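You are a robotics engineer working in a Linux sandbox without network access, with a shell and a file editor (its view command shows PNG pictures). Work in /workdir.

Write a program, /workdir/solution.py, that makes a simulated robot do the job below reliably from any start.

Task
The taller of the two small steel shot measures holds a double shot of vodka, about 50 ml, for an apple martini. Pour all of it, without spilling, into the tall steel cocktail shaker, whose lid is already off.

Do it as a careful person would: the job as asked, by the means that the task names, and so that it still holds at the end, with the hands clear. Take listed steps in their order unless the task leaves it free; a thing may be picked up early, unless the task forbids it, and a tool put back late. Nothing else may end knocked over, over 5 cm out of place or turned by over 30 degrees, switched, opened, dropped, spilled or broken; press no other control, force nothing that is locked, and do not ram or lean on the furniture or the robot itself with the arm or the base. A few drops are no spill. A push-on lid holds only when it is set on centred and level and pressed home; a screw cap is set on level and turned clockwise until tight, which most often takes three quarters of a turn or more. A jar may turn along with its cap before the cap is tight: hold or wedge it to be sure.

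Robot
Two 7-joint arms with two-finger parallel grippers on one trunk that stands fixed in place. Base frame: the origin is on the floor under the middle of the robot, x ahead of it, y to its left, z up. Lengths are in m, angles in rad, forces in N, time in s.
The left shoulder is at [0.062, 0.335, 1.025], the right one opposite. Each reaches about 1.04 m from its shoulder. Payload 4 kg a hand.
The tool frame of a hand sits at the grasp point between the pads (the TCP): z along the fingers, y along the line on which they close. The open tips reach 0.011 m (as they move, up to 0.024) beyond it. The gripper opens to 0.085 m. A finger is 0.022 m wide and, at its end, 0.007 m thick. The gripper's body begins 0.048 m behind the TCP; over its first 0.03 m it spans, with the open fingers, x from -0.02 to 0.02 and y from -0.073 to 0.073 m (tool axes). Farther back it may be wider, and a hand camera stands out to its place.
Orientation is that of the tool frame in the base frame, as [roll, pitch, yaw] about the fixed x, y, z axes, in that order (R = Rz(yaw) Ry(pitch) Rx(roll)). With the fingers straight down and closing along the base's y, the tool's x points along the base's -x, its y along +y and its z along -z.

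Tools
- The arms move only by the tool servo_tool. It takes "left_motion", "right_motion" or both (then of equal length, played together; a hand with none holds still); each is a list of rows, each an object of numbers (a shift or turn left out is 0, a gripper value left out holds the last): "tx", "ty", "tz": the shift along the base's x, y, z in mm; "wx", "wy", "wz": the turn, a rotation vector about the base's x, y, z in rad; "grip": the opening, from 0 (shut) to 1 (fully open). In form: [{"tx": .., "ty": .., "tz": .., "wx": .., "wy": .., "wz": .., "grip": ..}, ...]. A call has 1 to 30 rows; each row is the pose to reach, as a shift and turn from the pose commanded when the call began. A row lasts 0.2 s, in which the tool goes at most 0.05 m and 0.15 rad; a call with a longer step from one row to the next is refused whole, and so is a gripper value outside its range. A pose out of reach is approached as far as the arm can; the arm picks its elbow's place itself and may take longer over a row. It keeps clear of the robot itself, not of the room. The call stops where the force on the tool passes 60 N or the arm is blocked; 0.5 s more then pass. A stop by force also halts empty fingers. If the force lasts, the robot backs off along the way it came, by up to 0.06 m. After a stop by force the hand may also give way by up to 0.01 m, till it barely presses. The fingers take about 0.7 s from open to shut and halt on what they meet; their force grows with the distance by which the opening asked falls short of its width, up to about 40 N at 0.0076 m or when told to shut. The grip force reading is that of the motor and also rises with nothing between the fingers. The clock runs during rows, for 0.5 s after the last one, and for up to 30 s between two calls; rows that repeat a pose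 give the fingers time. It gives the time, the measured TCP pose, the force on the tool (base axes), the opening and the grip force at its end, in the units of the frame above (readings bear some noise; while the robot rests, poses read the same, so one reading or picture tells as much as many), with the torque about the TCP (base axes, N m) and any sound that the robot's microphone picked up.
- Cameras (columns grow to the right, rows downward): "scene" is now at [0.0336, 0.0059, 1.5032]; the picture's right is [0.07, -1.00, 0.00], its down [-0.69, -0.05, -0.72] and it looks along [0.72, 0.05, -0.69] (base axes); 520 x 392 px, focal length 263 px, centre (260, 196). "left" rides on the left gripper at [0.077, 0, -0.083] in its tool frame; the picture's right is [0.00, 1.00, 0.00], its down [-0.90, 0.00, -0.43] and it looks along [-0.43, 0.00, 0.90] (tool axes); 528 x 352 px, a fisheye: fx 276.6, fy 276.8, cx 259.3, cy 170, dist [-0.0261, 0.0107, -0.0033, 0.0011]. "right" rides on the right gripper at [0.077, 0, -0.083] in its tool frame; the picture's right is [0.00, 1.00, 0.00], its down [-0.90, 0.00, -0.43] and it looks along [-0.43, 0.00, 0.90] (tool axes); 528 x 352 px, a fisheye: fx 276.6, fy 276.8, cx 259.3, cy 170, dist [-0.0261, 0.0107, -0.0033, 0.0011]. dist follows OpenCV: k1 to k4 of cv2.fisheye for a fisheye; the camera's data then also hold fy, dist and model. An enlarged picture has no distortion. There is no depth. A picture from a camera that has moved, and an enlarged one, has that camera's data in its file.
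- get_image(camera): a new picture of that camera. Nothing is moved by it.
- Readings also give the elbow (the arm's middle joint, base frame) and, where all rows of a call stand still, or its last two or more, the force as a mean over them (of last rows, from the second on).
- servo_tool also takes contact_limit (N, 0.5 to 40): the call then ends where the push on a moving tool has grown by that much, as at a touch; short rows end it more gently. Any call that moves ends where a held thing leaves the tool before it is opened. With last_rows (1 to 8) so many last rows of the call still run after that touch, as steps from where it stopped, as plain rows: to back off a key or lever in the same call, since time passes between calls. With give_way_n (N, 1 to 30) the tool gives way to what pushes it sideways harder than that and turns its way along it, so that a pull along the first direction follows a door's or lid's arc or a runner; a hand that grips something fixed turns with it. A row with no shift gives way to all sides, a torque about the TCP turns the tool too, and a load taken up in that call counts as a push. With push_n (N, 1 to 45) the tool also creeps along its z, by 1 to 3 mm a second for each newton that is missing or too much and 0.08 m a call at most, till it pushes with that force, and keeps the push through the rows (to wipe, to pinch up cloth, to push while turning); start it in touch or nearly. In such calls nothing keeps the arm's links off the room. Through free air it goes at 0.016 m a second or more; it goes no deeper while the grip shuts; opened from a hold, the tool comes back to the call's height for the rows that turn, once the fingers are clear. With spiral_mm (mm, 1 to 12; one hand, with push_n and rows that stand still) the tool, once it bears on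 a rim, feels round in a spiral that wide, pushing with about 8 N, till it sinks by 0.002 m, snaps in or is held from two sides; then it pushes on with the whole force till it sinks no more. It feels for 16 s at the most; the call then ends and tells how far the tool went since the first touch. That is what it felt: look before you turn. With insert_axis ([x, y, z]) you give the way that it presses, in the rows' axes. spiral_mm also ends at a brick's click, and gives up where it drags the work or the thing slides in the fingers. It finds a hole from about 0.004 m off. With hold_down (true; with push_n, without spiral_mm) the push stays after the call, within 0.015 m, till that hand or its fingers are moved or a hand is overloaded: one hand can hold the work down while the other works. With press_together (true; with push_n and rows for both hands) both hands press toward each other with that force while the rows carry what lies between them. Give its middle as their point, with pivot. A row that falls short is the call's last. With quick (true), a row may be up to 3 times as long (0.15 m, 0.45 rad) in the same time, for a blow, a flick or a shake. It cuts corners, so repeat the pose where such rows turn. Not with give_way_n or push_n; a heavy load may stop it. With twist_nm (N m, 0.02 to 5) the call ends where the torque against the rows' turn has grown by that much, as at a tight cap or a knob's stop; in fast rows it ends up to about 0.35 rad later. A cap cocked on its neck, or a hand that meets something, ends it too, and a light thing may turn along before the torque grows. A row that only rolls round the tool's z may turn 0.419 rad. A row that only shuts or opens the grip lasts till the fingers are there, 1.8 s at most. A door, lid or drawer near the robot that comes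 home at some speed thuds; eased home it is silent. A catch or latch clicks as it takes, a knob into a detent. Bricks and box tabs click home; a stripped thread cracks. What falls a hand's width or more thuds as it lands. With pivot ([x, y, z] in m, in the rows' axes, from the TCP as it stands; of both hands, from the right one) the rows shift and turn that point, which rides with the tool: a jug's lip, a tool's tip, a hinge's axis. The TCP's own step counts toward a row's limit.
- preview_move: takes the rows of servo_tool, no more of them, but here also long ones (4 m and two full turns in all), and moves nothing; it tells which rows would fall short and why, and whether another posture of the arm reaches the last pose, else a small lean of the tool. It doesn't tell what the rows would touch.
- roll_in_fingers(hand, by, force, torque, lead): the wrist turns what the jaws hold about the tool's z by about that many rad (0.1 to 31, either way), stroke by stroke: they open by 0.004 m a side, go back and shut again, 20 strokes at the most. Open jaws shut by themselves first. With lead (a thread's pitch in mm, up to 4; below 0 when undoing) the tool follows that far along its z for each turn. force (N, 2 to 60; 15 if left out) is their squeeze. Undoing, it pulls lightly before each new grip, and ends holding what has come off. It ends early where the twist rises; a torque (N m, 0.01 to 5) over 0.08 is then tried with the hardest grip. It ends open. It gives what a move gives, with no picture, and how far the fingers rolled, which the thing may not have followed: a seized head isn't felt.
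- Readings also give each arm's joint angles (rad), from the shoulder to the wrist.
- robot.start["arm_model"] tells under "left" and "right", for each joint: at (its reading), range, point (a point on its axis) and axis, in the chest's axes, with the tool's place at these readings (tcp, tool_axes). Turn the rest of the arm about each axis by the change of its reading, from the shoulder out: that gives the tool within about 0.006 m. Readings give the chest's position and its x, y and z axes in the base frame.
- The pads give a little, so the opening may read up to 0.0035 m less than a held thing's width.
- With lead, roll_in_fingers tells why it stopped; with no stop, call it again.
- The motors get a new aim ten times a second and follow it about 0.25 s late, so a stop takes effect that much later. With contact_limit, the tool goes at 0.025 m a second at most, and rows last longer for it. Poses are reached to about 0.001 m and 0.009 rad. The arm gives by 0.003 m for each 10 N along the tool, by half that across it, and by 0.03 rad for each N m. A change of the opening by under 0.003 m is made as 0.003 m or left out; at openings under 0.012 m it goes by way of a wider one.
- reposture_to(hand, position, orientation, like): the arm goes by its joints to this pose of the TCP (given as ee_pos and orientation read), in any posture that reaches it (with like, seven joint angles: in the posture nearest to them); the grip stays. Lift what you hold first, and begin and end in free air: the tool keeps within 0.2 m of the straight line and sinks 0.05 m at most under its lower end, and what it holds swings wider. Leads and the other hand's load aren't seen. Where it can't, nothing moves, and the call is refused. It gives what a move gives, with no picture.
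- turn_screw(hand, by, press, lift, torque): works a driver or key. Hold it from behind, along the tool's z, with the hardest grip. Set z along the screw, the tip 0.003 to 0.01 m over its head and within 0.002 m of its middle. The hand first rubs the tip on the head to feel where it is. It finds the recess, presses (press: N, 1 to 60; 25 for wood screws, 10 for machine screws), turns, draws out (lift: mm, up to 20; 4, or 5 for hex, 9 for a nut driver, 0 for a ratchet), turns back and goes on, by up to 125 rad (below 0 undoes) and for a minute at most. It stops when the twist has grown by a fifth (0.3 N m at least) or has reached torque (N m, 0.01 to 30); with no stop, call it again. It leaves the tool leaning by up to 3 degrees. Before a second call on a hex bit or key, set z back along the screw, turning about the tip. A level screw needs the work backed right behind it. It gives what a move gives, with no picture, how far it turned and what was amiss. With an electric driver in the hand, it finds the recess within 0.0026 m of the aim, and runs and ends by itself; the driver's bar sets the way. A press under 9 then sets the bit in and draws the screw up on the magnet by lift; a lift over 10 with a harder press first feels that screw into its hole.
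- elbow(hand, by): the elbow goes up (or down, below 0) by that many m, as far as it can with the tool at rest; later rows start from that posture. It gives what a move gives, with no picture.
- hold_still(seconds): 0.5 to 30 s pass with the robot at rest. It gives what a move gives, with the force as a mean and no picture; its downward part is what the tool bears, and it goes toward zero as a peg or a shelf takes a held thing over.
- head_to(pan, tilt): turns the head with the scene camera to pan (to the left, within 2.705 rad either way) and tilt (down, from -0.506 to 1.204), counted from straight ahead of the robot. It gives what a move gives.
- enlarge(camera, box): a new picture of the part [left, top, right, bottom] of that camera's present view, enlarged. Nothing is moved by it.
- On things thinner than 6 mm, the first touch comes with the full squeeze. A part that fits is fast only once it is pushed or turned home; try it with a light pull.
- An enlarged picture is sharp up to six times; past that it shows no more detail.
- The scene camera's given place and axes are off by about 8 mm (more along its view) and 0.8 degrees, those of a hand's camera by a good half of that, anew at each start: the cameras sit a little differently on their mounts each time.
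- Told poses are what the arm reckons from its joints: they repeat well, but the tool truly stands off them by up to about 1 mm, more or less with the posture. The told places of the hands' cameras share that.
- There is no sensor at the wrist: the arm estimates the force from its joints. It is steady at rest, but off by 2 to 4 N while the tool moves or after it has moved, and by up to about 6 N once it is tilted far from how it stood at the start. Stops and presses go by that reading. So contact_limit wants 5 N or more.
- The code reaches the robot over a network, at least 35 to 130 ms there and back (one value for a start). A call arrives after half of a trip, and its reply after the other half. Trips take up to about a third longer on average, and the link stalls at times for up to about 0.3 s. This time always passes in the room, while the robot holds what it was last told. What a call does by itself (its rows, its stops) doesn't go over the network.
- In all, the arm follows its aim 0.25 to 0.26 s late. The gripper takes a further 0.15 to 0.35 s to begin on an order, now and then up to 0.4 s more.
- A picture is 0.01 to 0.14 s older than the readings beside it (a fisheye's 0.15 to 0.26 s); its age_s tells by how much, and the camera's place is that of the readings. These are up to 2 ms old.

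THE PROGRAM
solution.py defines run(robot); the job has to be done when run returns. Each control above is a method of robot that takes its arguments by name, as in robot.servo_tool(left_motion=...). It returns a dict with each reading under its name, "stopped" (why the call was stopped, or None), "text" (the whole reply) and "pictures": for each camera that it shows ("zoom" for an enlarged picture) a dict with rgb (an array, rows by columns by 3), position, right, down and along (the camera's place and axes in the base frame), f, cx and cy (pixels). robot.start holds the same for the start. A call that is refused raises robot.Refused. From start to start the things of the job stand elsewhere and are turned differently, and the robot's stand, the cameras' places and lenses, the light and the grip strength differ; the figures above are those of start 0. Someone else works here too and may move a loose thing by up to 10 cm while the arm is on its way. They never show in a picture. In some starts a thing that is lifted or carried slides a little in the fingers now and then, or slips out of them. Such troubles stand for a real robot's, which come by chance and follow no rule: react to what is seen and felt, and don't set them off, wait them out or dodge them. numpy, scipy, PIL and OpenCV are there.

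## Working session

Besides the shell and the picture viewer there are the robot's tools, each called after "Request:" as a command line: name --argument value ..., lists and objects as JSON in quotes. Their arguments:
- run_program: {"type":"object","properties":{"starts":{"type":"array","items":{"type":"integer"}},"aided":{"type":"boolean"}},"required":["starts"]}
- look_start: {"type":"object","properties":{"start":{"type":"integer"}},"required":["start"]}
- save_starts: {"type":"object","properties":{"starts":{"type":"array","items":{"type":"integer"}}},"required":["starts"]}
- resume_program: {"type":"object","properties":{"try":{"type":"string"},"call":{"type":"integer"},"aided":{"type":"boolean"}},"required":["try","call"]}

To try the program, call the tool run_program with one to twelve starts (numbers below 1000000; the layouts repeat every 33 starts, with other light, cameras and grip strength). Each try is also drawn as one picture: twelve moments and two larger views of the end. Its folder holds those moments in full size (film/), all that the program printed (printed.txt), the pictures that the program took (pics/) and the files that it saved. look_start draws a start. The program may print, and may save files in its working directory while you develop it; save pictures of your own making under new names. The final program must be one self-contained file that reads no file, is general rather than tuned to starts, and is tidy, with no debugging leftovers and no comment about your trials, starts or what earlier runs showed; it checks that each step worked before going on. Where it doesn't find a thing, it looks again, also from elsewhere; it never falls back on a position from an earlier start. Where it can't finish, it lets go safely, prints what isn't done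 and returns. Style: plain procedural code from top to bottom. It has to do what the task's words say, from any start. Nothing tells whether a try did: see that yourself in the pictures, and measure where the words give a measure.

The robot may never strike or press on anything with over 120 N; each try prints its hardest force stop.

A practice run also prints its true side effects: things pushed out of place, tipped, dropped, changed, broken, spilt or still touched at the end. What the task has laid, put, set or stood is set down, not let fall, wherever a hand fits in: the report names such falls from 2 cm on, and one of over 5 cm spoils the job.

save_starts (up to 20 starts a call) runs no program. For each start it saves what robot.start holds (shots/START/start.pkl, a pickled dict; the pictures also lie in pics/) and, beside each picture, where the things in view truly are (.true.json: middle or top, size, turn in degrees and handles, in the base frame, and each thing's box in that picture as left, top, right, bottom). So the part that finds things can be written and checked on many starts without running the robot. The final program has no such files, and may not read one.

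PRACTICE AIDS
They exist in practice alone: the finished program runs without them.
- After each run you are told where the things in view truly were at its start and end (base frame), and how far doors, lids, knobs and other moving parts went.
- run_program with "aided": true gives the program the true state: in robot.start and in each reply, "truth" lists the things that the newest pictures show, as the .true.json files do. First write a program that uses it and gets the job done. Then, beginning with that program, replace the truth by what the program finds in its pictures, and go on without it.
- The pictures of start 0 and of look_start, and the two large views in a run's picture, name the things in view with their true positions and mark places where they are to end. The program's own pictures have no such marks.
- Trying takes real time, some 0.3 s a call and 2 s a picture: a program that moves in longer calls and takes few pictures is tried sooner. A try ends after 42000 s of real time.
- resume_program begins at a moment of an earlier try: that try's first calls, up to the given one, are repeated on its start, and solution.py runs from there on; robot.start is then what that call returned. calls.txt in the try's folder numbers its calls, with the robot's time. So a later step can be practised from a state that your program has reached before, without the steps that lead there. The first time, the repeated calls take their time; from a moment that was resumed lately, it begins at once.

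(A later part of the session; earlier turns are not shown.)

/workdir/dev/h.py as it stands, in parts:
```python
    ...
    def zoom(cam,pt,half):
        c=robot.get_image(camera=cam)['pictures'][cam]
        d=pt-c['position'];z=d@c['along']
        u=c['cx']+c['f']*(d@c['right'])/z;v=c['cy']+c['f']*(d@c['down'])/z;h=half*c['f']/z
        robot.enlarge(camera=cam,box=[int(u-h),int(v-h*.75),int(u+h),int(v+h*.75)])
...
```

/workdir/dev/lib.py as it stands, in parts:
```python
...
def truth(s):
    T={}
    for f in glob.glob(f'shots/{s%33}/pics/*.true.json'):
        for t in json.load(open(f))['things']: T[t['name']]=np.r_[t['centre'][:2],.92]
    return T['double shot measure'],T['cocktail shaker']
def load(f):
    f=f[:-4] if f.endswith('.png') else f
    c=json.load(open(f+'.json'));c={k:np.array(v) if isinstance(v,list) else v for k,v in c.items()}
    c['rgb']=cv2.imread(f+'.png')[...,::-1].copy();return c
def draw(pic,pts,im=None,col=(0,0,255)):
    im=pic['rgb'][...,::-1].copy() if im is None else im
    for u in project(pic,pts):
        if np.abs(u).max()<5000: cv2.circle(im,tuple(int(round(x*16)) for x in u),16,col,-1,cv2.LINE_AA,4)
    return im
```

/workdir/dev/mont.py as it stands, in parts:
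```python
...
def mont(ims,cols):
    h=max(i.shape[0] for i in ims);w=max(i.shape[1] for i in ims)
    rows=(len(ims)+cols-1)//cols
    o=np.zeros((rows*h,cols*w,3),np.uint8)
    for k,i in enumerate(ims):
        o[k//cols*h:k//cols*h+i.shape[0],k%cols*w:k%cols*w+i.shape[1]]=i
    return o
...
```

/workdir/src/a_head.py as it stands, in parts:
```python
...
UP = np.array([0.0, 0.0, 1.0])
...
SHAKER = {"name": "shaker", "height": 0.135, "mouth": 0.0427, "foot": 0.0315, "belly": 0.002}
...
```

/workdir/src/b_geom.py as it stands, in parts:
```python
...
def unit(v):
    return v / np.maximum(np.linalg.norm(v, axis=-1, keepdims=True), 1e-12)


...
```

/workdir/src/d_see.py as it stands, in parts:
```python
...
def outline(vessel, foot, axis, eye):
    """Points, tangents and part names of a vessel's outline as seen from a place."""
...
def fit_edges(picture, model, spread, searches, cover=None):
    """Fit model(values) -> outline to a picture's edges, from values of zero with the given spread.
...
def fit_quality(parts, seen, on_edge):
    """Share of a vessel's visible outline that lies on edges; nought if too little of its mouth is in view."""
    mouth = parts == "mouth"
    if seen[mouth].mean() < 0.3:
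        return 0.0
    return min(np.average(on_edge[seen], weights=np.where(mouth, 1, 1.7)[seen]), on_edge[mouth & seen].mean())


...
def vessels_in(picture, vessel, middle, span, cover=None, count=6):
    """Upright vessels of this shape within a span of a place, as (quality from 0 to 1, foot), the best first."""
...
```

```bash
cd /workdir && cat src/f_look.py src/g_job.py; cat dev/wrap.py dev/build.sh dev/lib.py
```

```text
# ---------------------------------------------------------------- looking

def corrected(job, camera, picture):
    if camera not in job["offsets"]:
        return picture
    return dict(picture, position=picture["position"] + pose_of(job, camera)[1] @ job["offsets"][camera])


def whole_view(job, camera):
    picture = job["robot"].get_image(camera=camera)["pictures"][camera]
    if camera == "scene":
        job["scene"] = picture
    return corrected(job, camera, picture)


def camera_now(job, camera):
    """The data of a camera where it now is, without a new picture."""
    if camera == "scene":
        return job["scene"]
    picture = job["start"]["pictures"][camera]
    then, now = pose_of({"readings": job["start"]}, camera), pose_of(job, camera)
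    rotation = now[1] @ then[1].T
    axes = {name: rotation @ picture[name] for name in ("right", "down", "along")}
    return corrected(job, camera, dict(picture, position=now[0] + rotation @ (picture["position"] - then[0]), **axes))


def close_view(job, camera, vessel, foot, margin, axis=UP):
    """An enlarged picture of a vessel's place and a margin round it; None if its mouth is out of view."""
    view = camera_now(job, camera)
    points, _, parts = outline(vessel, foot, axis, view["position"])
    pixels = project(view, points)
    if in_frame(view, pixels)[parts == "mouth"].mean() < 0.6:
        return None
    size = np.array(view["rgb"].shape[1::-1])
    half = np.ptp(pixels, axis=0).max() / 2 + margin * view["f"] / np.linalg.norm(foot - view["position"])
    half = np.clip(half, 33, size[1] / 2)
    middle = np.clip((pixels.min(0) + pixels.max(0)) / 2, half, size - half)
    box = np.r_[middle - half, middle + half].round().astype(int).tolist()
    return corrected(job, camera, job["robot"].enlarge(camera=camera, box=box)["pictures"]["zoom"])


def cover_of(job, camera):
    """Balls (base frame) on the parts of the hands that may hide something from a camera."""
    cover = []
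    for hand in HANDS:
        place, rotation = pose_of(job, hand)
        balls = hand_balls(job["readings"][hand + "_opening"], job["held"] if hand == job["hand"] else None)
        balls = balls[balls[:, 2] > -0.07] if hand == camera else balls
        cover.append(np.c_[place + balls[:, :3] @ rotation.T, balls[:, 3]])
    return np.vstack(cover)


def seen_at(job, camera, vessel, foot, margin):
    """The vessel's foot if a close look shows it within a margin of this place, else None."""
    picture = close_view(job, camera, vessel, foot, margin)
    found = vessels_in(picture, vessel, foot, margin, cover_of(job, camera), 4) if picture else []
    if not found or found[0][0] < GOOD_FIT:
        return None
    best = found[0][1]
    near = camera in job["offsets"] and np.linalg.norm(best - picture["position"]) < 0.4
    return best if near else np.r_[best[:2], foot[2]]


def seen_near(job, camera, vessel, middle, span, picture=None):
    """The vessel's foot if it shows within a span of a place and a close look bears that out, else None."""
    picture = picture or whole_view(job, camera)
    for quality, foot in vessels_in(picture, vessel, middle, span, cover_of(job, camera), 20)[:3]:
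        foot = seen_at(job, camera, vessel, np.r_[foot[:2], middle[2]], 0.02) if quality > 0.35 else None
        if foot is not None:
            return foot
    return None


def search(job, vessel):
    """Look for a vessel all over the worktop: with the head, turning it, then with the hands' cameras."""
    first = job["start"]["head pan, tilt"][0]
    for pan in first + np.array([0, -0.55, 0.55, -1.1, 1.1]):
        if np.abs(np.subtract(job["readings"]["head pan, tilt"], [pan, 0.65])).max() > 0.02:
            job["readings"] = job["robot"].head_to(pan=float(pan), tilt=0.65)
        foot = seen_near(job, "scene", vessel, np.array([0.7 * np.cos(pan), 0.7 * np.sin(pan), WORKTOP]), 0.55)
        if foot is not None:
            return foot
    for hand in HANDS:
        for direction in first + np.array([0, -0.6, 0.6]):
            if take_posture(job, hand, folded(job["start"], hand, direction) - [0, 0, 0, 0, 0, 0.8, 0]):
                ahead = pose_of(job, hand)[0][:2] + 0.1 * np.array([np.cos(direction), np.sin(direction)])
                foot = seen_near(job, hand, vessel, np.r_[ahead, WORKTOP], 0.45)
                if foot is not None:
                    break
        park(job, hand)
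        if foot is not None:
            return foot
    raise RuntimeError(f"the {vessel['name']} is nowhere to be seen standing")


def look_again(job, vessel, foot, cameras):
    """Where a vessel now stands that was last seen at a place; None if none of the cameras shows it."""
    for camera in cameras:
        if camera == "scene" and abs(bearing(foot) - job["readings"]["head pan, tilt"][0]) > 0.45:
            job["readings"] = job["robot"].head_to(pan=float(bearing(foot)), tilt=0.65)
            whole_view(job, camera)
        found = seen_at(job, camera, vessel, foot, 0.035)
        if found is None:
            found = seen_near(job, camera, vessel, foot, 0.16)
        if found is not None:
            return found
    return None


def calibrate(job, hand):
    """Learn where the hand's camera really sits, if that is still unknown; tells whether it is known."""
    if hand not in job["offsets"]:
        offset = camera_offset(whole_view(job, hand), pose_of(job, hand), job["readings"][hand + "_opening"])
        if offset is not None:
            job["offsets"][hand] = offset
    return hand in job["offsets"]


def still_held(job):
    """Feel and look whether the measure is in the fingers, and note how it lies there now."""
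    hand = job["hand"]
    if abs(job["readings"][hand + "_opening"] - 2 * MEASURE["foot"]) > 0.008:
        job["held"] = None
        return False
    pose = pose_of(job, hand)
    foot, axis = job["held"]
    picture = close_view(job, hand, MEASURE, pose[0] + pose[1] @ foot, 0.02, pose[1] @ axis)
    held = held_in(picture, pose, job["held"]) if picture else None
    if held is not None and (np.linalg.norm(held[0] - foot) > 0.003 or np.linalg.norm(held[1] - axis) > 0.04):
        job["held"] = held
    return True


# ---------------------------------------------------------------- the job

def hover(job):
    """Bring the better suited hand above the measure, posed so that the whole job is within reach."""
    start = job["start"]
    for plan in whole_plans(start, job["measure"], job["shaker"])[:6]:
        hand = plan["hand"]
        if job["hand"] not in (None, hand):
            park(job, job["hand"])
        job["hand"] = hand
        above, before, around = approach_poses(job["measure"], plan["heading"], plan["pitch"])
        if np.linalg.norm(pose_of(job, hand)[0] - above[0]) > 0.3:
            take_posture(job, hand, folded(start, hand, bearing(above[0] - shoulder_of(start, hand))))
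        if not take_posture(job, hand, plan["joints"]):
            continue
        for _, heading, lip in plan["pours"][:4]:
            rest = carry_poses(plan["lifted"], plan["held"], heading, lip, job["shaker"])
            if reachable(job, hand, [before, around, plan["lifted"]] + rest):
                return plan
    raise RuntimeError("neither arm can both take the measure and tip it over the shaker")


def follow_shaker(job, cameras):
    """Look where the shaker stands now; tells whether it was seen."""
    shaker = look_again(job, SHAKER, job["shaker"], cameras)
    if shaker is not None:
        job["shaker"] = np.r_[shaker[:2], job["measure"][2]]
    return shaker is not None


def follow_measure(job, leeway):
    """Look where the measure stands now; tells whether that is within a leeway of where it stood."""
    measure = look_again(job, MEASURE, job["measure"], [job["hand"]])
    if measure is None:
        return False
    moved = apart(measure, job["measure"])
    job["measure"] = measure
    return moved < leeway


def rise(job):
    """Take the open hand straight up, over the top of the shaker."""
    place, rotation = pose_of(job, job["hand"])
    glide(job, job["hand"], (np.r_[place[:2], max(place[2], job["measure"][2] + 0.24)], rotation))


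def reach_around(job, plan):
    """Bring the open fingers round the measure, looking at every stage; False if things have moved."""
    hand = job["hand"]
    balls = hand_balls(FULL_OPENING)
    calibrate(job, hand)
    if not follow_measure(job, 0.05):
        return False
    for stage, part in ((0, 0.45), (0, 1), (1, 1)):
        if apart(job["shaker"], pose_of(job, hand)[0]) < 0.35:
            follow_shaker(job, [hand, "scene"])
        poses = approach_poses(job["measure"], plan["heading"], plan["pitch"])
        target = part_way(poses[stage], poses[stage + 1], part)
        way = [part_way(pose_of(job, hand), target, share) for share in (0.25, 0.5, 0.75, 1)]
        if min(hand_gap(pose, balls, job["shaker"]) for pose in way) < 0.004 or not glide(job, hand, target):
            return False
        calibrate(job, hand)
        if not follow_measure(job, 0.02):
            return False
    for _ in range(3):
        target = approach_poses(job["measure"], plan["heading"], plan["pitch"])[2]
        off = np.abs((target[0] - pose_of(job, hand)[0]) @ target[1])
        if np.all(off < [0.002, 0.0005, 0.002]):
            break
        if not (glide(job, hand, target) and follow_measure(job, 0.005)):
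            return False
    return True


def take_measure(job):
    """Close the fingers on the standing measure, in small steps so as not to jolt it."""
    for _ in range(6):
        plan = hover(job)
        hand = job["hand"]
        if reach_around(job, plan):
            width = 2 * MEASURE["foot"]
            set_fingers(job, hand, width + np.array([0.035, 0.022, 0.0099]))
            for step in (0.0066, 0.0033, 0.0, -0.0033, -0.0066, -width):
                set_fingers(job, hand, [width + step])
            job["held"] = in_tool(pose_of(job, hand), job["measure"])
            job["heading"] = plan["heading"]
            if still_held(job):
                return
            set_fingers(job, hand, [FULL_OPENING])
        rise(job)
        measure = look_again(job, MEASURE, job["measure"], [hand, "scene"])
        if measure is None:
            park(job, hand)
            measure = search(job, MEASURE)
        job["measure"] = measure
        follow_shaker(job, [hand, "scene"])
    raise RuntimeError("the fingers did not get hold of the measure")


def heading_of(job):
    return bearing(pose_of(job, job["hand"])[1][:, 2])


def lift(job):
    """Raise the measure, upright, until its foot clears the shaker's rim; False if it has left the fingers."""
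    place, rotation = pose_of(job, job["hand"])
    foot = place + rotation @ job["held"][0]
    foot[2] = job["shaker"][2] + SHAKER["height"] + CARRY_GAP
    arrived = glide(job, job["hand"], standing(job["held"], heading_of(job), foot))
    if still_held(job) and not arrived:
        raise RuntimeError("the measure could not be lifted")
    return job["held"] is not None


def choose_pour(job):
    """Heading and lip of the best pour that the arm can reach from where it is."""
    hand, held, shaker = job["hand"], job["held"], job["shaker"]
    pose, joints = pose_of(job, hand), np.array(job["readings"][hand + "_joint angles"])
    for _, heading, lip in pour_plans(job["start"], hand, joints, pose, held, shaker)[:12]:
        if reachable(job, hand, carry_poses(pose, held, heading, lip, shaker)):
            return heading, lip
    raise RuntimeError("the shaker is out of reach for pouring")


def carry_to_shaker(job):
    """Bring the measure beside the shaker's mouth and see it there. Gives the pour, or None if the measure is lost."""
    hand = job["hand"]
    follow_shaker(job, [hand, "scene"])
    for _ in range(5):
        heading, lip = choose_pour(job)
        glide(job, hand, waiting_pose(job["held"], heading, lip, job["shaker"]))
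        if not still_held(job):
            return None
        if follow_shaker(job, [hand]):
            if np.linalg.norm(waiting_pose(job["held"], heading, lip, job["shaker"])[0] - pose_of(job, hand)[0]) < 0.04:
                return heading, lip
        elif not follow_shaker(job, ["scene"]):
            place, rotation = pose_of(job, hand)
            glide(job, hand, (place - 0.1 * rotation[:, 2], rotation))
            if not follow_shaker(job, [hand, "scene"]):
                break
    raise RuntimeError("the shaker's mouth could not be seen from close by")


def tilt_to(job, heading, lip, tilts):
    """Take the measure through tilts (degrees) over the shaker, joining that path smoothly from where it is."""
    poses = [pouring_pose(job["held"], heading, lip, job["shaker"], tilt) for tilt in np.radians(tilts)]
    place, rotation = pose_of(job, job["hand"])
    shift, twist = place - poses[0][0], turn_between(poses[0][1], rotation)
    lead_in = int(max(np.sqrt(np.linalg.norm(shift) / 0.002), np.linalg.norm(twist) / 0.05))
    poses = [(poses[0][0] + rest * shift, turn(rest * twist) @ poses[0][1])
             for rest in 1 - eased(np.arange(1, lead_in + 1) / (lead_in + 1))] + poses
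    return play(job, job["hand"], poses)


def pour(job, heading, lip):
    """Tip the measure out, let it drain and right it; tells whether it hung mouth down over the shaker."""
    tilts = np.r_[0, 2, 7, np.arange(14, 50, 7), np.arange(54, 90, 5)]
    ends = np.linspace(tilts[-1], np.degrees(FULL_TILT), 6)
    tipped = tilt_to(job, heading, lip, tilts) and still_held(job) and tilt_to(job, heading, lip, ends)
    job["readings"] = job["robot"].hold_still(seconds=2.5)
    if job["held"] is None or not still_held(job):
        return False
    axis = pose_of(job, job["hand"])[1] @ job["held"][1]
    tilt = np.degrees(np.arccos(axis[2]))
    tilt_to(job, heading, lip, np.linspace(tilt, 0, int(tilt / 6) + 2))
    still_held(job)
    return tipped and tilt > 100


def put_back(job):
    """Stand the held measure where it stood, feeling for the worktop, then let go and draw the hand away."""
    hand, heading = job["hand"], job["heading"]
    if not lift(job):
        return
    spot = job["measure"].copy()
    while hand_gap(standing(job["held"], heading, spot), hand_balls(0.06, job["held"]), job["shaker"]) < 0.004:
        spot += 0.005 * unit(spot - job["shaker"])
    glide(job, hand, standing(job["held"], heading, spot + (SHAKER["height"] + CARRY_GAP) * UP))
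    if not still_held(job):
        return
    glide(job, hand, standing(job["held"], heading, spot + 0.012 * UP))
    if not still_held(job):
        return
    heights = np.arange(0.009, -0.016, -0.0015)
    play(job, hand, [standing(job["held"], heading, spot + height * UP) for height in heights], contact_limit=6)
    set_fingers(job, hand, [0.034, 0.038, 0.042, 0.05, 0.06, 0.06])
    job["held"], job["measure"] = None, spot


def run(robot):
    job = {"robot": robot, "start": robot.start, "readings": robot.start, "scene": robot.start["pictures"]["scene"],
           "offsets": {}, "hand": None, "held": None}
    poured = False
    try:
        for hand in HANDS:
            park(job, hand)
        job["measure"] = search(job, MEASURE)
        job["shaker"] = search(job, SHAKER)
        for _ in range(3):
            take_measure(job)
            way = lift(job) and carry_to_shaker(job)
            poured = bool(way) and pour(job, *way)
            if job["held"] is not None:
                put_back(job)
            else:
                print("The measure slipped out of the fingers.")
                set_fingers(job, job["hand"], [FULL_OPENING])
            rise(job)
            set_fingers(job, job["hand"], [FULL_OPENING])
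            measure = look_again(job, MEASURE, job["measure"], [job["hand"], "scene"])
            if measure is None:
                park(job, job["hand"])
                measure = search(job, MEASURE)
            job["measure"] = measure
            if poured:
                break
        print("Done: the vodka is in the shaker and the measure stands again." if poured
              else "Not done: the measure was not emptied into the shaker.")
    except (RuntimeError, robot.Refused) as trouble:
        print(f"Not done: {trouble}.")
        if job["held"] is not None:
            put_back(job)
            rise(job)


# ---- development logging
import pickle as _pk, time as _tm, traceback as _tb
np.set_printoptions(precision=4, suppress=True, linewidth=220)
_LOG = []; _S = {"T": {}, "n": 0}
class _Proxy:
    def __init__(s, r): s._r = r; s.start = r.start; s.Refused = r.Refused; _S["last"] = r.start
    def __getattr__(s, name):
        def f(**kw):
            _S["n"] += 1
            try: r = getattr(s._r, name)(**kw)
            except s.Refused as e:
                print("  #%d %s REFUSED %s" % (_S["n"], name, e)); raise
            for t in r.get("truth") or []:
                if t["name"] in ("double shot measure", "cocktail shaker"):
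                    o = _S["T"].get(t["name"])
                    if o and (np.linalg.norm(np.subtract(o["centre"], t["centre"])) > .004) and (t["name"][0] == "c" or not _S.get("job", {}).get("held")):
                        print("  MOVED", t["name"], o["centre"], t["centre"], "at call", _S["n"])
                    _S["T"][t["name"]] = t
            if "time" in r:
                _S["last"] = r
                h = kw.get("hand") or ("left" if "left_motion" in kw else "right" if "right_motion" in kw else _S.get("job", {}).get("hand") or "left")
                m = _S["T"].get("double shot measure"); rel = ""
                if m:
                    p, R = pose_of({"readings": r}, h); d = (np.array(m["centre"]) - p) @ R * 1000
                    if np.linalg.norm(d) < 300: rel = "cup %s tilt %s" % (d.round(1), m["tilt"])
                print("  #%d %s[%d] t=%.1f %s %s q=%s open %.4f F%s %s %s %s" % (_S["n"], name, len(kw.get(h + "_motion", [])), r["time"], h, r[h + "_ee_pos"], np.round(r[h + "_joint angles"], 2).tolist(), r[h + "_opening"], r[h + "_force"], rel, r["stopped"] or "", [(k, v) for k, v in r.items() if "reach" in k or "sound" in k or "heard" in k] or ""))
            elif name == "preview_move": print("  #%d preview" % _S["n"], r["text"][:200])
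            if r.get("pictures"):
                job = _S.get("job", {})
                _LOG.append(dict(n=_S["n"], name=name, kw=kw, truth=dict(_S["T"]), stage=list(_S.get("stack", [])), hand=job.get("hand"), held=job.get("held"), offsets=dict(job.get("offsets", {})), measure=job.get("measure"), shaker=job.get("shaker"),
                                 readings={k: v for k, v in _S["last"].items() if k not in ("pictures", "arm_model", "text")}))
            return r
        return f
def _trace(name, show):
    g = globals()[name]
    def f(*a, **k):
        if isinstance(a[0], dict) and "robot" in a[0]: _S["job"] = a[0]
        _S.setdefault("stack", []).append(name)
        try: r = g(*a, **k)
        finally: _S["stack"].pop()
        print(name, show(a, r)); return r
    globals()[name] = f
def _err(v, f):
    t = _S["T"].get("cocktail shaker" if v is SHAKER else "double shot measure")
    return "None" if f is None else "%s" % f + (" err %s" % ((f - np.r_[t["centre"][:2], t["foot_top_z"][0]]) * 1000).round(1) if t else "")
_trace("vessels_in", lambda a, r: "#%d %s %s" % (_S["n"], a[1]["name"], [round(float(q), 2) for q, f in r[:3]]))
_trace("seen_at", lambda a, r: "%s %s %s" % (a[1], a[2]["name"], _err(a[2], r)))
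_trace("camera_offset", lambda a, r: r)
_trace("held_in", lambda a, r: r and "d %s axis %s" % (((r[0] - a[2][0]) * 1000).round(1), (r[1] - a[2][1]).round(3)))
_trace("hover", lambda a, r: r and "%s cost %.2f head %.0f pitch %.0f" % (r["hand"], r["cost"], *np.degrees([r["heading"], r["pitch"]])))
_trace("choose_pour", lambda a, r: r and np.degrees(r).round())
for _n in ("reach_around", "lift", "pour", "put_back"): _trace(_n, lambda a, r: r)
_run = run
def _inspect(job):
    hand = job["hand"]
    if hand is None or job["held"] is not None: return
    _S["stack"] = ["inspect"]
    h = bearing(job["shaker"] - shoulder_of(job["start"], hand))
    R = facing(h, np.radians(35)); p = job["shaker"] + UP * 0.2 + 0.0 * R[:, 2]
    q, miss, _ = arm_toward(job["start"], hand, np.array([[folded(job["start"], hand, h)[0], .4, 0, 1.5, 0, 0.2, 0]]), p, R[None], 40)
    place, rot = pose_of(job, hand)
    if reachable(job, hand, [part_way((place, rot), (p, R), f) for f in (.25, .5, .75, 1)]): glide(job, hand, (p, R))
    else: glide(job, hand, (p + 0.02 * unit(rot[:, 2] * [1, 1, 0]), rot))
    close_view(job, hand, SHAKER, job["shaker"], 0.06)
def run(robot):
    t = _tm.time()
    try:
        _run(_Proxy(robot))
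        if INSPECT: _inspect(_S["job"])
    finally:
        _pk.dump(_LOG, open("log.pkl", "wb")); print("real time %.0f" % (_tm.time() - t))
        print(" " * 2500)
cd /workdir
cat src/[a-z]_*.py > solution.py
if [ "$1" != final ]; then cat dev/wrap.py >> solution.py; echo "INSPECT=${1:-0}" >> solution.py; fi
python3 -c "import ast;ast.parse(open('solution.py').read())"
import pickle,json,glob,time,sys,os
os.chdir('/workdir');sys.path.insert(0,'/workdir/dev')
from mont import mont
exec(''.join(open(f).read() for f in sorted(glob.glob('src/[a-z]_*.py'))))
np.set_printoptions(precision=1,suppress=True,linewidth=200)
def truth(s):
    T={}
    for f in glob.glob(f'shots/{s%33}/pics/*.true.json'):
        for t in json.load(open(f))['things']: T[t['name']]=np.r_[t['centre'][:2],.92]
    return T['double shot measure'],T['cocktail shaker']
def load(f):
    f=f[:-4] if f.endswith('.png') else f
    c=json.load(open(f+'.json'));c={k:np.array(v) if isinstance(v,list) else v for k,v in c.items()}
    c['rgb']=cv2.imread(f+'.png')[...,::-1].copy();return c
def draw(pic,pts,im=None,col=(0,0,255)):
    im=pic['rgb'][...,::-1].copy() if im is None else im
    for u in project(pic,pts):
        if np.abs(u).max()<5000: cv2.circle(im,tuple(int(round(x*16)) for x in u),16,col,-1,cv2.LINE_AA,4)
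    return im
```

```bash
cd /workdir && cut -c1-230 runs/010_start7/printed.txt | grep -v '^ *$'; ls runs/010_start7 runs/010_start7/pics | head -80
```

```text
  #1 reposture_to[0] t=8.4 left [0.0869, 0.6861, 1.2409] q=[-1.58, 0.0, -0.08, 1.25, 0.0, 1.7, -0.0] open 0.0851 F[1.6, -0.3, -1.2]   
  #2 reposture_to[0] t=17.1 right [0.0507, -0.6874, 1.2403] q=[-1.29, -0.01, 0.31, 1.26, 0.0, 1.7, -0.0] open 0.0851 F[0.4, 0.1, 1.2]   
  #3 head_to[0] t=18.3 left [0.087, 0.686, 1.2408] q=[-1.58, 0.0, -0.08, 1.25, 0.0, 1.7, -0.0] open 0.0851 F[0.5, -2.0, -0.7]   
vessels_in #4 double measure [0.83, 0.6, 0.53]
vessels_in #5 double measure [0.96, 0.24, 0.16]
seen_at scene double measure [ 0.4274 -0.2657  0.92  ] err [11.4  5.3  0. ]
vessels_in #6 shaker [1.0, 0.48, 0.42]
vessels_in #7 shaker [0.6, 0.19, 0.05]
seen_at scene shaker None
vessels_in #8 shaker [0.25, 0.22, 0.22]
seen_at scene shaker None
vessels_in #9 shaker [0.22, 0.18, 0.13]
seen_at scene shaker None
  #10 head_to[0] t=21.5 left [0.087, 0.686, 1.2408] q=[-1.58, 0.0, -0.08, 1.25, 0.0, 1.7, -0.0] open 0.0851 F[0.5, -2.0, -0.7]   
vessels_in #11 shaker [1.0, 0.54, 0.38]
vessels_in #12 shaker [0.62, 0.18, 0.16]
seen_at scene shaker None
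vessels_in #13 shaker [0.35, 0.31, 0.22]
seen_at scene shaker None
vessels_in #14 shaker [0.27]
seen_at scene shaker None
  #15 head_to[0] t=24.3 left [0.087, 0.686, 1.2408] q=[-1.58, 0.0, -0.08, 1.25, 0.0, 1.7, -0.0] open 0.0851 F[0.5, -2.0, -0.7]   
vessels_in #16 shaker [0.53, 0.49, 0.47]
vessels_in #17 shaker [0.33, 0.25, 0.25]
seen_at scene shaker None
vessels_in #18 shaker [0.3, 0.25, 0.18]
seen_at scene shaker None
vessels_in #19 shaker [0.22, 0.22, 0.2]
seen_at scene shaker None
  #20 head_to[0] t=27.5 left [0.087, 0.686, 1.2408] q=[-1.58, 0.0, -0.08, 1.25, 0.0, 1.7, -0.0] open 0.0851 F[0.5, -2.0, -0.6]   
vessels_in #21 shaker [0.85, 0.37, 0.32]
vessels_in #22 shaker [0.53, 0.06]
seen_at scene shaker None
vessels_in #23 shaker [0.14, 0.13, 0.09]
seen_at scene shaker None
  #24 head_to[0] t=30.9 left [0.087, 0.686, 1.2408] q=[-1.58, 0.0, -0.08, 1.25, 0.0, 1.7, -0.0] open 0.0851 F[0.7, -2.0, -0.7]   
vessels_in #25 shaker [0.54, 0.5, 0.47]
vessels_in #26 shaker [0.2, 0.18, 0.15]
seen_at scene shaker None
vessels_in #27 shaker [0.26, 0.23, 0.22]
seen_at scene shaker None
vessels_in #28 shaker [0.28, 0.26, 0.25]
seen_at scene shaker None
  #29 reposture_to[0] t=38.6 left [0.4669, -0.0512, 1.3757] q=[0.39, 0.01, -0.37, 1.24, 0.01, 0.9, -0.01] open 0.0851 F[2.3, -4.5, -1.2]   
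vessels_in #30 shaker [0.58, 0.38, 0.33]
vessels_in #31 shaker [0.3, 0.27, 0.05]
seen_at left shaker None
vessels_in #32 shaker [0.31, 0.21, 0.2]
seen_at left shaker None
  #33 reposture_to[0] t=42.8 left [0.1811, -0.2144, 1.3745] q=[0.7, 0.02, -0.67, 1.23, 0.04, 0.9, -0.02] open 0.0851 F[3.5, -4.8, 1.2]   
vessels_in #34 shaker [0.5, 0.38, 0.32]
vessels_in #35 shaker [0.08, 0.0]
seen_at left shaker None
vessels_in #36 shaker [0.19, 0.15, 0.14]
seen_at left shaker None
  #37 reposture_to[0] t=46.1 left [0.6108, 0.247, 1.376] q=[0.07, 0.0, -0.07, 1.25, -0.01, 0.9, 0.0] open 0.0851 F[1.7, -5.4, -1.5]   
vessels_in #38 shaker [0.65, 0.37, 0.35]
vessels_in #39 shaker [0.39, 0.07, 0.02]
seen_at left shaker None
vessels_in #40 shaker [0.21, 0.2, 0.19]
seen_at left shaker None
  #41 reposture_to[0] t=50.1 left [0.4134, 0.275, 1.2405] q=[0.08, 0.0, -0.08, 1.25, 0.0, 1.7, -0.0] open 0.0851 F[1.7, -1.8, -1.4]   
  #42 reposture_to[0] t=54.9 left [0.0867, 0.6867, 1.2407] q=[-1.14, -0.01, 0.36, 1.26, 0.0, 1.7, 0.0] open 0.0851 F[1.0, -2.2, -0.2]   
  #43 reposture_to[0] t=58.0 right [0.4694, -0.7084, 1.3755] q=[-0.8, 0.0, -0.06, 1.24, 0.01, 0.9, -0.01] open 0.0851 F[0.2, 1.8, -0.2]   
vessels_in #44 shaker [0.5, 0.37, 0.32]
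vessels_in #45 shaker [0.6, 0.2, 0.1]
seen_at right shaker None
vessels_in #46 shaker [0.15, 0.13, 0.11]
seen_at right shaker None
  #47 reposture_to[0] t=61.3 right [0.1833, -0.8739, 1.3751] q=[-1.07, -0.0, 0.28, 1.25, -0.0, 0.91, 0.0] open 0.0851 F[0.3, 1.0, 0.1]   
vessels_in #48 shaker [0.36, 0.26, 0.23]
vessels_in #49 shaker [0.15, 0.13, 0.09]
seen_at right shaker None
  #50 reposture_to[0] t=65.2 right [0.6111, -0.411, 1.3747] q=[-0.41, 0.0, -0.26, 1.25, -0.0, 0.9, 0.0] open 0.0851 F[0.5, 0.5, -0.1]   
vessels_in #51 shaker [0.45, 0.39, 0.36]
vessels_in #52 shaker [0.36, 0.32, 0.15]
seen_at right shaker None
vessels_in #53 shaker [0.28, 0.18, 0.17]
seen_at right shaker None
vessels_in #54 shaker [0.24, 0.09, 0.09]
seen_at right shaker None
  #55 reposture_to[0] t=69.5 right [0.4136, -0.3808, 1.2404] q=[-0.38, 0.0, -0.24, 1.25, 0.0, 1.7, 0.0] open 0.0851 F[0.7, 0.4, 0.1]   
  #56 reposture_to[0] t=73.2 right [0.0504, -0.6873, 1.2406] q=[-1.07, -0.02, 0.53, 1.26, 0.0, 1.7, 0.0] open 0.0851 F[0.9, -0.1, -0.2]   
Not done: the shaker is nowhere to be seen standing.
real time 66
runs/010_start7:
calls.txt
film
film.png
log.pkl
pics
printed.txt
solution.py

runs/010_start7/pics:
000_left.json
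000_left.png
000_right.json
000_right.png
000_scene.json
000_scene.png
006_scene.json
006_scene.png
007_zoom.json
007_zoom.png
008_scene.json
008_scene.png
009_zoom.json
009_zoom.png
010_zoom.json
010_zoom.png
011_zoom.json
011_zoom.png
013_scene.json
013_scene.png
014_zoom.json
014_zoom.png
015_zoom.json
015_zoom.png
016_zoom.json
016_zoom.png
018_scene.json
018_scene.png
019_zoom.json
019_zoom.png
020_zoom.json
020_zoom.png
021_zoom.json
021_zoom.png
023_scene.json
023_scene.png
024_zoom.json
024_zoom.png
025_zoom.json
025_zoom.png
027_scene.json
027_scene.png
028_zoom.json
028_zoom.png
029_zoom.json
029_zoom.png
030_zoom.json
030_zoom.png
033_left.json
033_left.png
034_zoom.json
034_zoom.png
035_zoom.json
035_zoom.png
037_left.json
037_left.png
038_zoom.json
038_zoom.png
039_zoom.json
039_zoom.png
042_left.json
042_left.png
043_zoom.json
043_zoom.png
044_zoom.json
044_zoom.png
049_right.json
049_right.png
050_zoom.json
050_zoom.png
```

```bash
cd /workdir && cut -c1-230 runs/010_start0/printed.txt | grep -v '^ *$' | tail -75; cat dev/m.py dev/mont.py
```

```text
  #1 reposture_to[0] t=8.3 left [0.0862, 0.6868, 1.2406] q=[-0.81, -0.02, 0.68, 1.27, 0.01, 1.7, -0.01] open 0.0852 F[1.4, 0.2, -0.7]   
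  #2 reposture_to[0] t=16.2 right [0.0512, -0.6876, 1.241] q=[-1.1, -0.02, 0.5, 1.26, 0.0, 1.7, 0.0] open 0.0852 F[1.8, -0.6, 0.3]   
  #3 head_to[0] t=17.4 left [0.0864, 0.6868, 1.2406] q=[-0.8, -0.02, 0.68, 1.27, 0.02, 1.7, -0.01] open 0.0852 F[0.4, 0.1, 0.2]   
vessels_in #4 double measure [0.9, 0.59, 0.57]
vessels_in #5 double measure [0.9, 0.13, 0.1]
seen_at scene double measure [0.6129 0.2356 0.92  ] err [ 4.9 10.6  0. ]
vessels_in #6 shaker [0.9, 0.46, 0.44]
vessels_in #7 shaker [0.75, 0.17, 0.13]
seen_at scene shaker [ 0.7955 -0.0819  0.92  ] err [5.5 5.1 0. ]
  #8 reposture_to[0] t=28.2 right [0.305, -0.0693, 1.2408] q=[0.19, 0.02, -0.64, 1.23, 0.02, 1.7, -0.01] open 0.0852 F[3.6, -0.7, 0.0]   
  #9 reposture_to[0] t=34.3 right [0.5623, 0.1916, 1.1543] q=[1.05, 0.39, 0.27, 1.7, -0.28, -0.16, 0.15] open 0.0852 F[-0.1, 2.0, 0.5] cup [-165.3    5.4  119.9] tilt 0  
  #10 preview every row is in reach
hover right cost 4.90 head 41 pitch 20
camera_offset [0.0018 0.005  0.0071]
vessels_in #12 double measure [0.99, 0.1, 0.09]
seen_at right double measure [0.6083 0.2239 0.9214] err [ 0.3 -1.1  1.4]
  #13 servo_tool[6] t=37.2 right [0.5593, 0.1833, 1.0842] q=[0.98, 0.47, 0.17, 1.83, -0.22, -0.37, 0.1] open 0.0852 F[2.1, 2.2, 0.8] cup [-96.5  -0.3 103.6] tilt 0  
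vessels_in #14 double measure [0.95, 0.17, 0.12]
seen_at right double measure [0.6089 0.2241 0.9208] err [ 0.9 -0.9  0.8]
  #15 servo_tool[7] t=39.5 right [0.5665, 0.1853, 0.996] q=[0.91, 0.65, 0.09, 1.89, -0.15, -0.62, 0.03] open 0.0852 F[1.9, 2.4, 1.3] cup [-16.2  -2.5  66.9] tilt 0  
vessels_in #16 double measure [0.98, 0.32, 0.12]
seen_at right double measure [0.6093 0.2254 0.9201] err [1.3 0.4 0.1]
  #17 servo_tool[6] t=41.5 right [0.6038, 0.2202, 0.9645] q=[0.89, 0.78, 0.09, 1.72, -0.15, -0.57, 0.03] open 0.0852 F[0.3, 1.7, 1.1] cup [-3.9 -0.9  8.2] tilt 0  
vessels_in #18 double measure [0.96, 0.19, 0.15]
seen_at right double measure [0.6095 0.2254 0.92  ] err [1.5 0.4 0. ]
reach_around True
  #19 servo_tool[3] t=43.7 right [0.6037, 0.2201, 0.9645] q=[0.89, 0.78, 0.09, 1.72, -0.15, -0.58, 0.03] open 0.0472 F[0.3, 1.7, 1.1] cup [-3.9 -0.9  8.3] tilt 0  
  #20 servo_tool[1] t=45.0 right [0.6037, 0.2201, 0.9645] q=[0.89, 0.78, 0.09, 1.72, -0.15, -0.58, 0.03] open 0.0432 F[0.4, 1.8, 1.1] cup [-3.9 -0.9  8.3] tilt 0  
  #21 servo_tool[1] t=46.2 right [0.6037, 0.2201, 0.9645] q=[0.89, 0.78, 0.09, 1.72, -0.15, -0.58, 0.03] open 0.0404 F[0.4, 1.8, 1.1] cup [-3.9 -0.9  8.3] tilt 0  
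  #22 servo_tool[1] t=47.5 right [0.6037, 0.2201, 0.9645] q=[0.89, 0.78, 0.09, 1.72, -0.15, -0.58, 0.03] open 0.0372 F[0.3, 1.8, 1.1] cup [-3.9 -0.9  8.3] tilt 0  
  #23 servo_tool[1] t=48.8 right [0.6036, 0.2202, 0.9646] q=[0.89, 0.78, 0.09, 1.72, -0.15, -0.58, 0.03] open 0.0360 F[0.0, 1.6, 0.9] cup [-4.2  0.   7.7] tilt 0  
  #24 servo_tool[1] t=50.1 right [0.6036, 0.2202, 0.9646] q=[0.89, 0.78, 0.09, 1.72, -0.15, -0.58, 0.03] open 0.0360 F[0.1, 1.7, 0.9] cup [-4.2  0.   7.7] tilt 0  
  #25 servo_tool[1] t=51.4 right [0.6036, 0.2201, 0.9646] q=[0.89, 0.78, 0.09, 1.72, -0.15, -0.58, 0.03] open 0.0360 F[0.0, 1.6, 0.9] cup [-4.2 -0.1  7.8] tilt 0  
held_in d [-0.7  0.8  0.5] axis [0.005 0.    0.015]
  #27 servo_tool[9] t=54.7 right [0.6039, 0.2201, 1.1226] q=[0.96, 0.53, 0.19, 1.57, -0.22, -0.17, 0.1] open 0.0360 F[1.3, 3.3, -2.8] cup [-4.   0.4  8.3] tilt 0  
held_in d [-0.6  1.1  0.8] axis [0.005 0.    0.014]
lift True
seen_at right shaker None
vessels_in #29 shaker [0.21, 0.2, 0.1]
vessels_in #30 shaker [0.48, 0.21, 0.09]
seen_at scene shaker None
vessels_in #31 shaker [0.58, 0.54, 0.43]
vessels_in #32 shaker [0.47, 0.21, 0.1]
seen_at scene shaker None
vessels_in #33 shaker [0.23, 0.13, 0.12]
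seen_at scene shaker None
vessels_in #34 shaker [0.19, 0.15, 0.14]
seen_at scene shaker None
  #35 preview every row is in reach
choose_pour [ 19. -40.]
  #36 servo_tool[13] t=60.6 right [0.7226, -0.0594, 1.1202] q=[0.55, 0.42, 0.18, 1.78, -0.11, -0.27, 0.02] open 0.0360 F[2.7, 3.0, -0.1] cup [-3.5 -0.2  8.5] tilt 0  
held_in d [ 0.   0.4 11.5] axis [-0.036  0.    -0.085]
vessels_in #38 shaker [0.84, 0.04, 0.0]
seen_at right shaker [ 0.7919 -0.0874  0.9176] err [ 1.9 -0.4 -2.4]
  #39 servo_tool REFUSED row 11 steps farther than a row can; nothing moved
Not done: row 11 steps farther than a row can; nothing moved.
  #40 servo_tool[3] t=63.0 right [0.727, -0.0574, 1.1272] q=[0.58, 0.41, 0.22, 1.68, -0.13, -0.06, 0.03] open 0.0360 F[3.3, 1.8, -0.5] cup [-3.9  0.6  8.6] tilt 5  
held_in d [-0.1 -0.1 -2.1] axis [ 0.008 -0.     0.017]
lift True
  #42 servo_tool[13] t=67.1 right [0.5989, 0.2161, 1.1273] q=[0.98, 0.51, 0.24, 1.51, -0.16, 0.02, 0.03] open 0.0360 F[1.9, 0.4, 0.4] cup [-4.2 -0.2  8.2] tilt 5  
held_in d [-0.5 -0.2 -4.6] axis [0.016 0.    0.036]
  #44 servo_tool[9] t=70.6 right [0.6001, 0.2177, 0.9801] q=[0.92, 0.72, 0.14, 1.7, -0.13, -0.43, -0.0] open 0.0360 F[1.2, 2.2, 1.4] cup [-3.9 -0.   8.8] tilt 4  
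held_in d [ 0.2  0.5 -6.8] axis [0.025 0.    0.063]
  #46 servo_tool[17] t=74.6 right [0.6032, 0.2202, 0.9647] q=[0.92, 0.79, 0.13, 1.73, -0.13, -0.61, -0.01] open 0.0360 F[2.8, 3.5, 2.0] cup [-4.3  0.3  8. ] tilt 1 stopped in row 12 (right hand): the force on the tool changed by a
  #47 servo_tool[6] t=76.6 right [0.6031, 0.2202, 0.9645] q=[0.92, 0.79, 0.13, 1.73, -0.13, -0.61, -0.01] open 0.0604 F[2.7, 3.4, 2.0] cup [-3.6  0.3  9.3] tilt 0  
put_back None
  #48 servo_tool[10] t=79.2 right [0.6028, 0.2198, 1.1604] q=[0.99, 0.49, 0.24, 1.53, -0.19, -0.1, 0.07] open 0.0604 F[1.9, 3.7, -1.5] cup [-188.4   -0.9   74.3] tilt 0  
  #49 preview every row is in reach
  #50 servo_tool[14] t=82.6 right [0.7923, -0.0873, 1.1203] q=[0.37, 0.54, 0.09, 1.33, -0.17, 0.31, 0.14] open 0.0604 F[1.4, 2.6, 0.2]   
real time 180
import sys,cv2
sys.path.insert(0,'/workdir/dev')
from mont import mont
cols=int(sys.argv[1])
o=mont([cv2.imread(f) for f in sys.argv[2:]],cols)
k=min(1,1600/o.shape[1])
cv2.imwrite('/workdir/dev/v.png',cv2.resize(o,None,fx=k,fy=k,interpolation=cv2.INTER_AREA))
import pickle,json,glob,cv2,numpy as np,sys
def mont(ims,cols):
    h=max(i.shape[0] for i in ims);w=max(i.shape[1] for i in ims)
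    rows=(len(ims)+cols-1)//cols
    o=np.zeros((rows*h,cols*w,3),np.uint8)
    for k,i in enumerate(ims):
        o[k//cols*h:k//cols*h+i.shape[0],k%cols*w:k%cols*w+i.shape[1]]=i
    return o
if __name__=='__main__':
  for p in range(4):
    ims=[]
    for s in range(p*9,p*9+9):
        im=cv2.imread(f'shots/{s}/pics/000_scene.png')
        for t in json.load(open(f'shots/{s}/pics/000_scene.true.json'))['things']:
            b=t.get('box',[0,0,0,0]);cv2.rectangle(im,(b[0]-2,b[1]-2),(b[2]+2,b[3]+2),(255,0,255),1)
        cv2.putText(im,str(s),(5,380),0,1,(0,255,0),2)
        ims.append(im)
    cv2.imwrite(f'dev/m{p}.png',mont(ims,3))
```

```bash
cd /workdir && cat > dev/t3.py <<'E'
exec(open('/workdir/dev/lib.py').read())
ims=[]
for f,s in [('runs/010_start7/pics/009_zoom',7),('runs/010_start7/pics/014_zoom',7),('runs/010_start7/pics/024_zoom',7),('runs/010_start7/pics/050_zoom',7)]:
    p=load(f);m,sh=truth(s)
    r=vessels_in(p,SHAKER,sh,.04,None,3);print(f,[(round(q,2),(x-sh)*1000) for q,x in r])
    foot=r[0][1]
    v,parts,seen,on=fit_edges(p,lambda v:outline(SHAKER,foot+v,UP,p['position']),[.02,.02,.006],[.002,.0017])
    pts=outline(SHAKER,foot+v,UP,p['position'])[0]
    im=draw(p,pts[on],col=(0,255,0));im=draw(p,pts[~on],im);ims.append(im)
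cv2.imwrite('dev/v.png',mont(ims,2))
E
python3 dev/t3.py
```

```text
runs/010_start7/pics/009_zoom [(np.float64(0.62), array([17.4,  4. , -3.3])), (np.float64(0.14), array([-16.7, -94.7,   0.7])), (np.float64(0.08), array([-16.3,  61.5,   0.1]))]
runs/010_start7/pics/014_zoom [(np.float64(0.59), array([18.2, -4.3, -1.1])), (np.float64(0.12), array([-18. ,  76.6,   1.6])), (np.float64(0.05), array([-13. ,  40.7,  -0.1]))]
runs/010_start7/pics/024_zoom [(np.float64(0.54), array([ 16.2, -10.5,  -0. ])), (np.float64(0.07), array([-4.1, 24.2,  1.4])), (np.float64(0.05), array([-29.8,  79.8,   0.1]))]
runs/010_start7/pics/050_zoom [(np.float64(0.43), array([-2.4, -3.6, -3.7])), (np.float64(0.13), array([44.5, 69.4,  0.2])), (np.float64(0.06), array([-67.1, -32.1,   0.2]))]
```

View /workdir/dev/v.png

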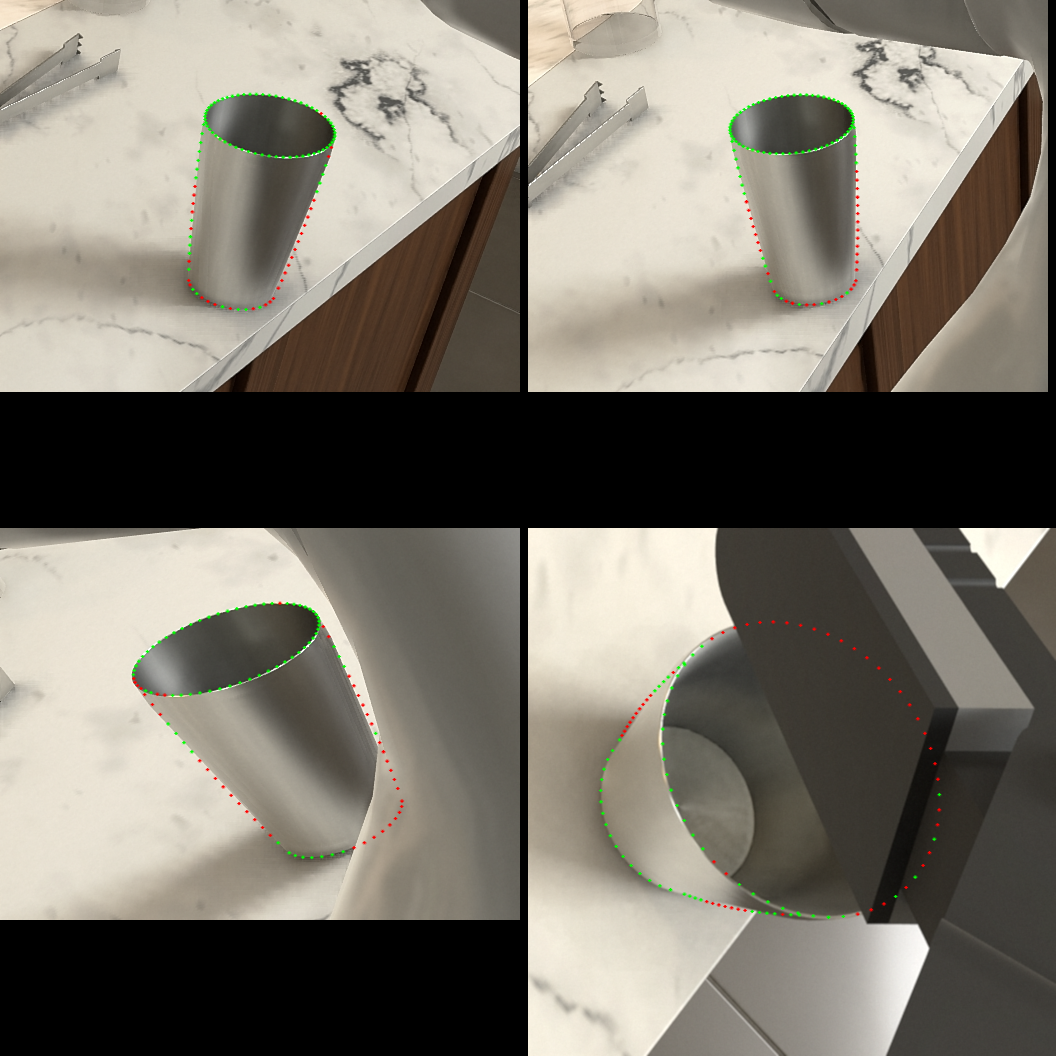

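```bash
cd /workdir && python3 - <<'E'
import json,glob
S={}
for s in range(40):
    for f in glob.glob(f'shots/{s}/pics/*.true.json'):
        for t in json.load(open(f))['things']:
            S.setdefault(t['name'],{})[s]=(tuple(t.get('size',[])),tuple(t.get('foot_top_z',[])))
for k,v in S.items(): print(k,set(v.values()))
print(json.load(open('shots/7/pics/000_scene.true.json')))
E
cat > dev/t4.py <<'E'
exec(open('/workdir/dev/lib.py').read())
ims=[]
print(sorted(glob.glob('runs/010_start0/pics/*zoom.png')))
for f,s in [('runs/010_start7/pics/009_zoom',7),('runs/010_start7/pics/014_zoom',7),('runs/010_start0/pics/009_zoom',0)]:
    p=load(f);m,sh=truth(s)
    r=vessels_in(p,SHAKER,sh,.04,None,3)
    foot=r[0][1]
    def model(v): return outline(dict(SHAKER,mouth=SHAKER['mouth']+v[3],foot=SHAKER['foot']+v[4],belly=SHAKER['belly']+v[5]),foot+v[:3],unit(UP+[v[6],v[7],0]),p['position'])
    v,parts,seen,on=fit_edges(p,model,[.02,.02,.006,.01,.01,.01,.02,.02],[.004,.003,.003,.002,.002,.0017])
    print(v*1000,fit_quality(parts,seen,on))
    pts=model(v)[0]
    im=draw(p,pts[on],col=(0,255,0));im=draw(p,pts[~on],im);ims.append(cv2.resize(im[50:350,130:390],None,fx=2,fy=2))
cv2.imwrite('dev/v.png',mont(ims,3))
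E
python3 dev/t4.py
```

```text
double shot measure {((0.037, 0.037, 0.076), (0.92, 0.996))}
cocktail shaker {((0.086, 0.086, 0.135), (0.92, 1.055))}
lemon half {((0.056, 0.056, 0.011), (0.926, 0.937))}
side plate {((0.2, 0.197, 0.02), (0.92, 0.94))}
measuring jug {((0.149, 0.099, 0.108), (0.92, 1.028))}
measuring teaspoon {((0.099, 0.027, 0.015), (0.908, 0.938))}
{'time_s': 0.0, 'things': [{'name': 'double shot measure', 'centre': [0.416, -0.271, 0.958], 'size': [0.037, 0.037, 0.076], 'yaw': 43.0, 'tilt': 0, 'foot_top_z': [0.92, 0.996], 'box': [208, 194, 224, 219]}, {'name': 'cocktail shaker', 'centre': [0.374, -0.846, 0.988], 'size': [0.086, 0.086, 0.135], 'yaw': 41.0, 'tilt': 0, 'foot_top_z': [0.92, 1.055], 'box': [326, 112, 353, 151]}, {'name': 'lemon half', 'centre': [0.685, 0.227, 0.932], 'size': [0.056, 0.056, 0.011], 'yaw': 50.0, 'tilt': 0, 'foot_top_z': [0.926, 0.937], 'box': [0, 244, 22, 264]}, {'name': 'side plate', 'centre': [0.715, 0.21, 0.93], 'size': [0.2, 0.197, 0.02], 'yaw': -90.0, 'tilt': 0, 'foot_top_z': [0.92, 0.94], 'box': [0, 213, 54, 273]}, {'name': 'lemon half', 'centre': [0.715, 0.175, 0.932], 'size': [0.056, 0.056, 0.011], 'yaw': -90.0, 'tilt': 0, 'foot_top_z': [0.926, 0.937], 'box': [17, 228, 41, 245]}, {'name': 'lemon half', 'centre': [0.745, 0.227, 0.932], 'size': [0.056, 0.056, 0.011], 'yaw': -20.0, 'tilt': 0, 'foot_top_z': [0.926, 0.937], 'box': [0, 231, 17, 247]}]}
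['runs/010_start0/pics/007_zoom.png', 'runs/010_start0/pics/009_zoom.png', 'runs/010_start0/pics/016_zoom.png', 'runs/010_start0/pics/018_zoom.png', 'runs/010_start0/pics/021_zoom.png', 'runs/010_start0/pics/023_zoom.png', 'runs/010_start0/pics/033_zoom.png', 'runs/010_start0/pics/035_zoom.png', 'runs/010_start0/pics/038_zoom.png', 'runs/010_start0/pics/040_zoom.png', 'runs/010_start0/pics/041_zoom.png', 'runs/010_start0/pics/042_zoom.png', 'runs/010_start0/pics/045_zoom.png', 'runs/010_start0/pics/046_zoom.png', 'runs/010_start0/pics/050_zoom.png', 'runs/010_start0/pics/053_zoom.png', 'runs/010_start0/pics/055_zoom.png', 'runs/010_start0/pics/063_zoom.png']
[ 0.4  0.7 -0.3 -0.2 -2.1 -0.3 -0.8 -7.1] 0.8510781671159029
[ 0.5  0.2 -0.3  0.1 -2.3 -0.1 -1.4 -5.1] 0.9083557951482478
[-1.2  0.2 -0.   0.4 -0.3 -0.9 10.5 -3.8] 0.8787061994609164
```

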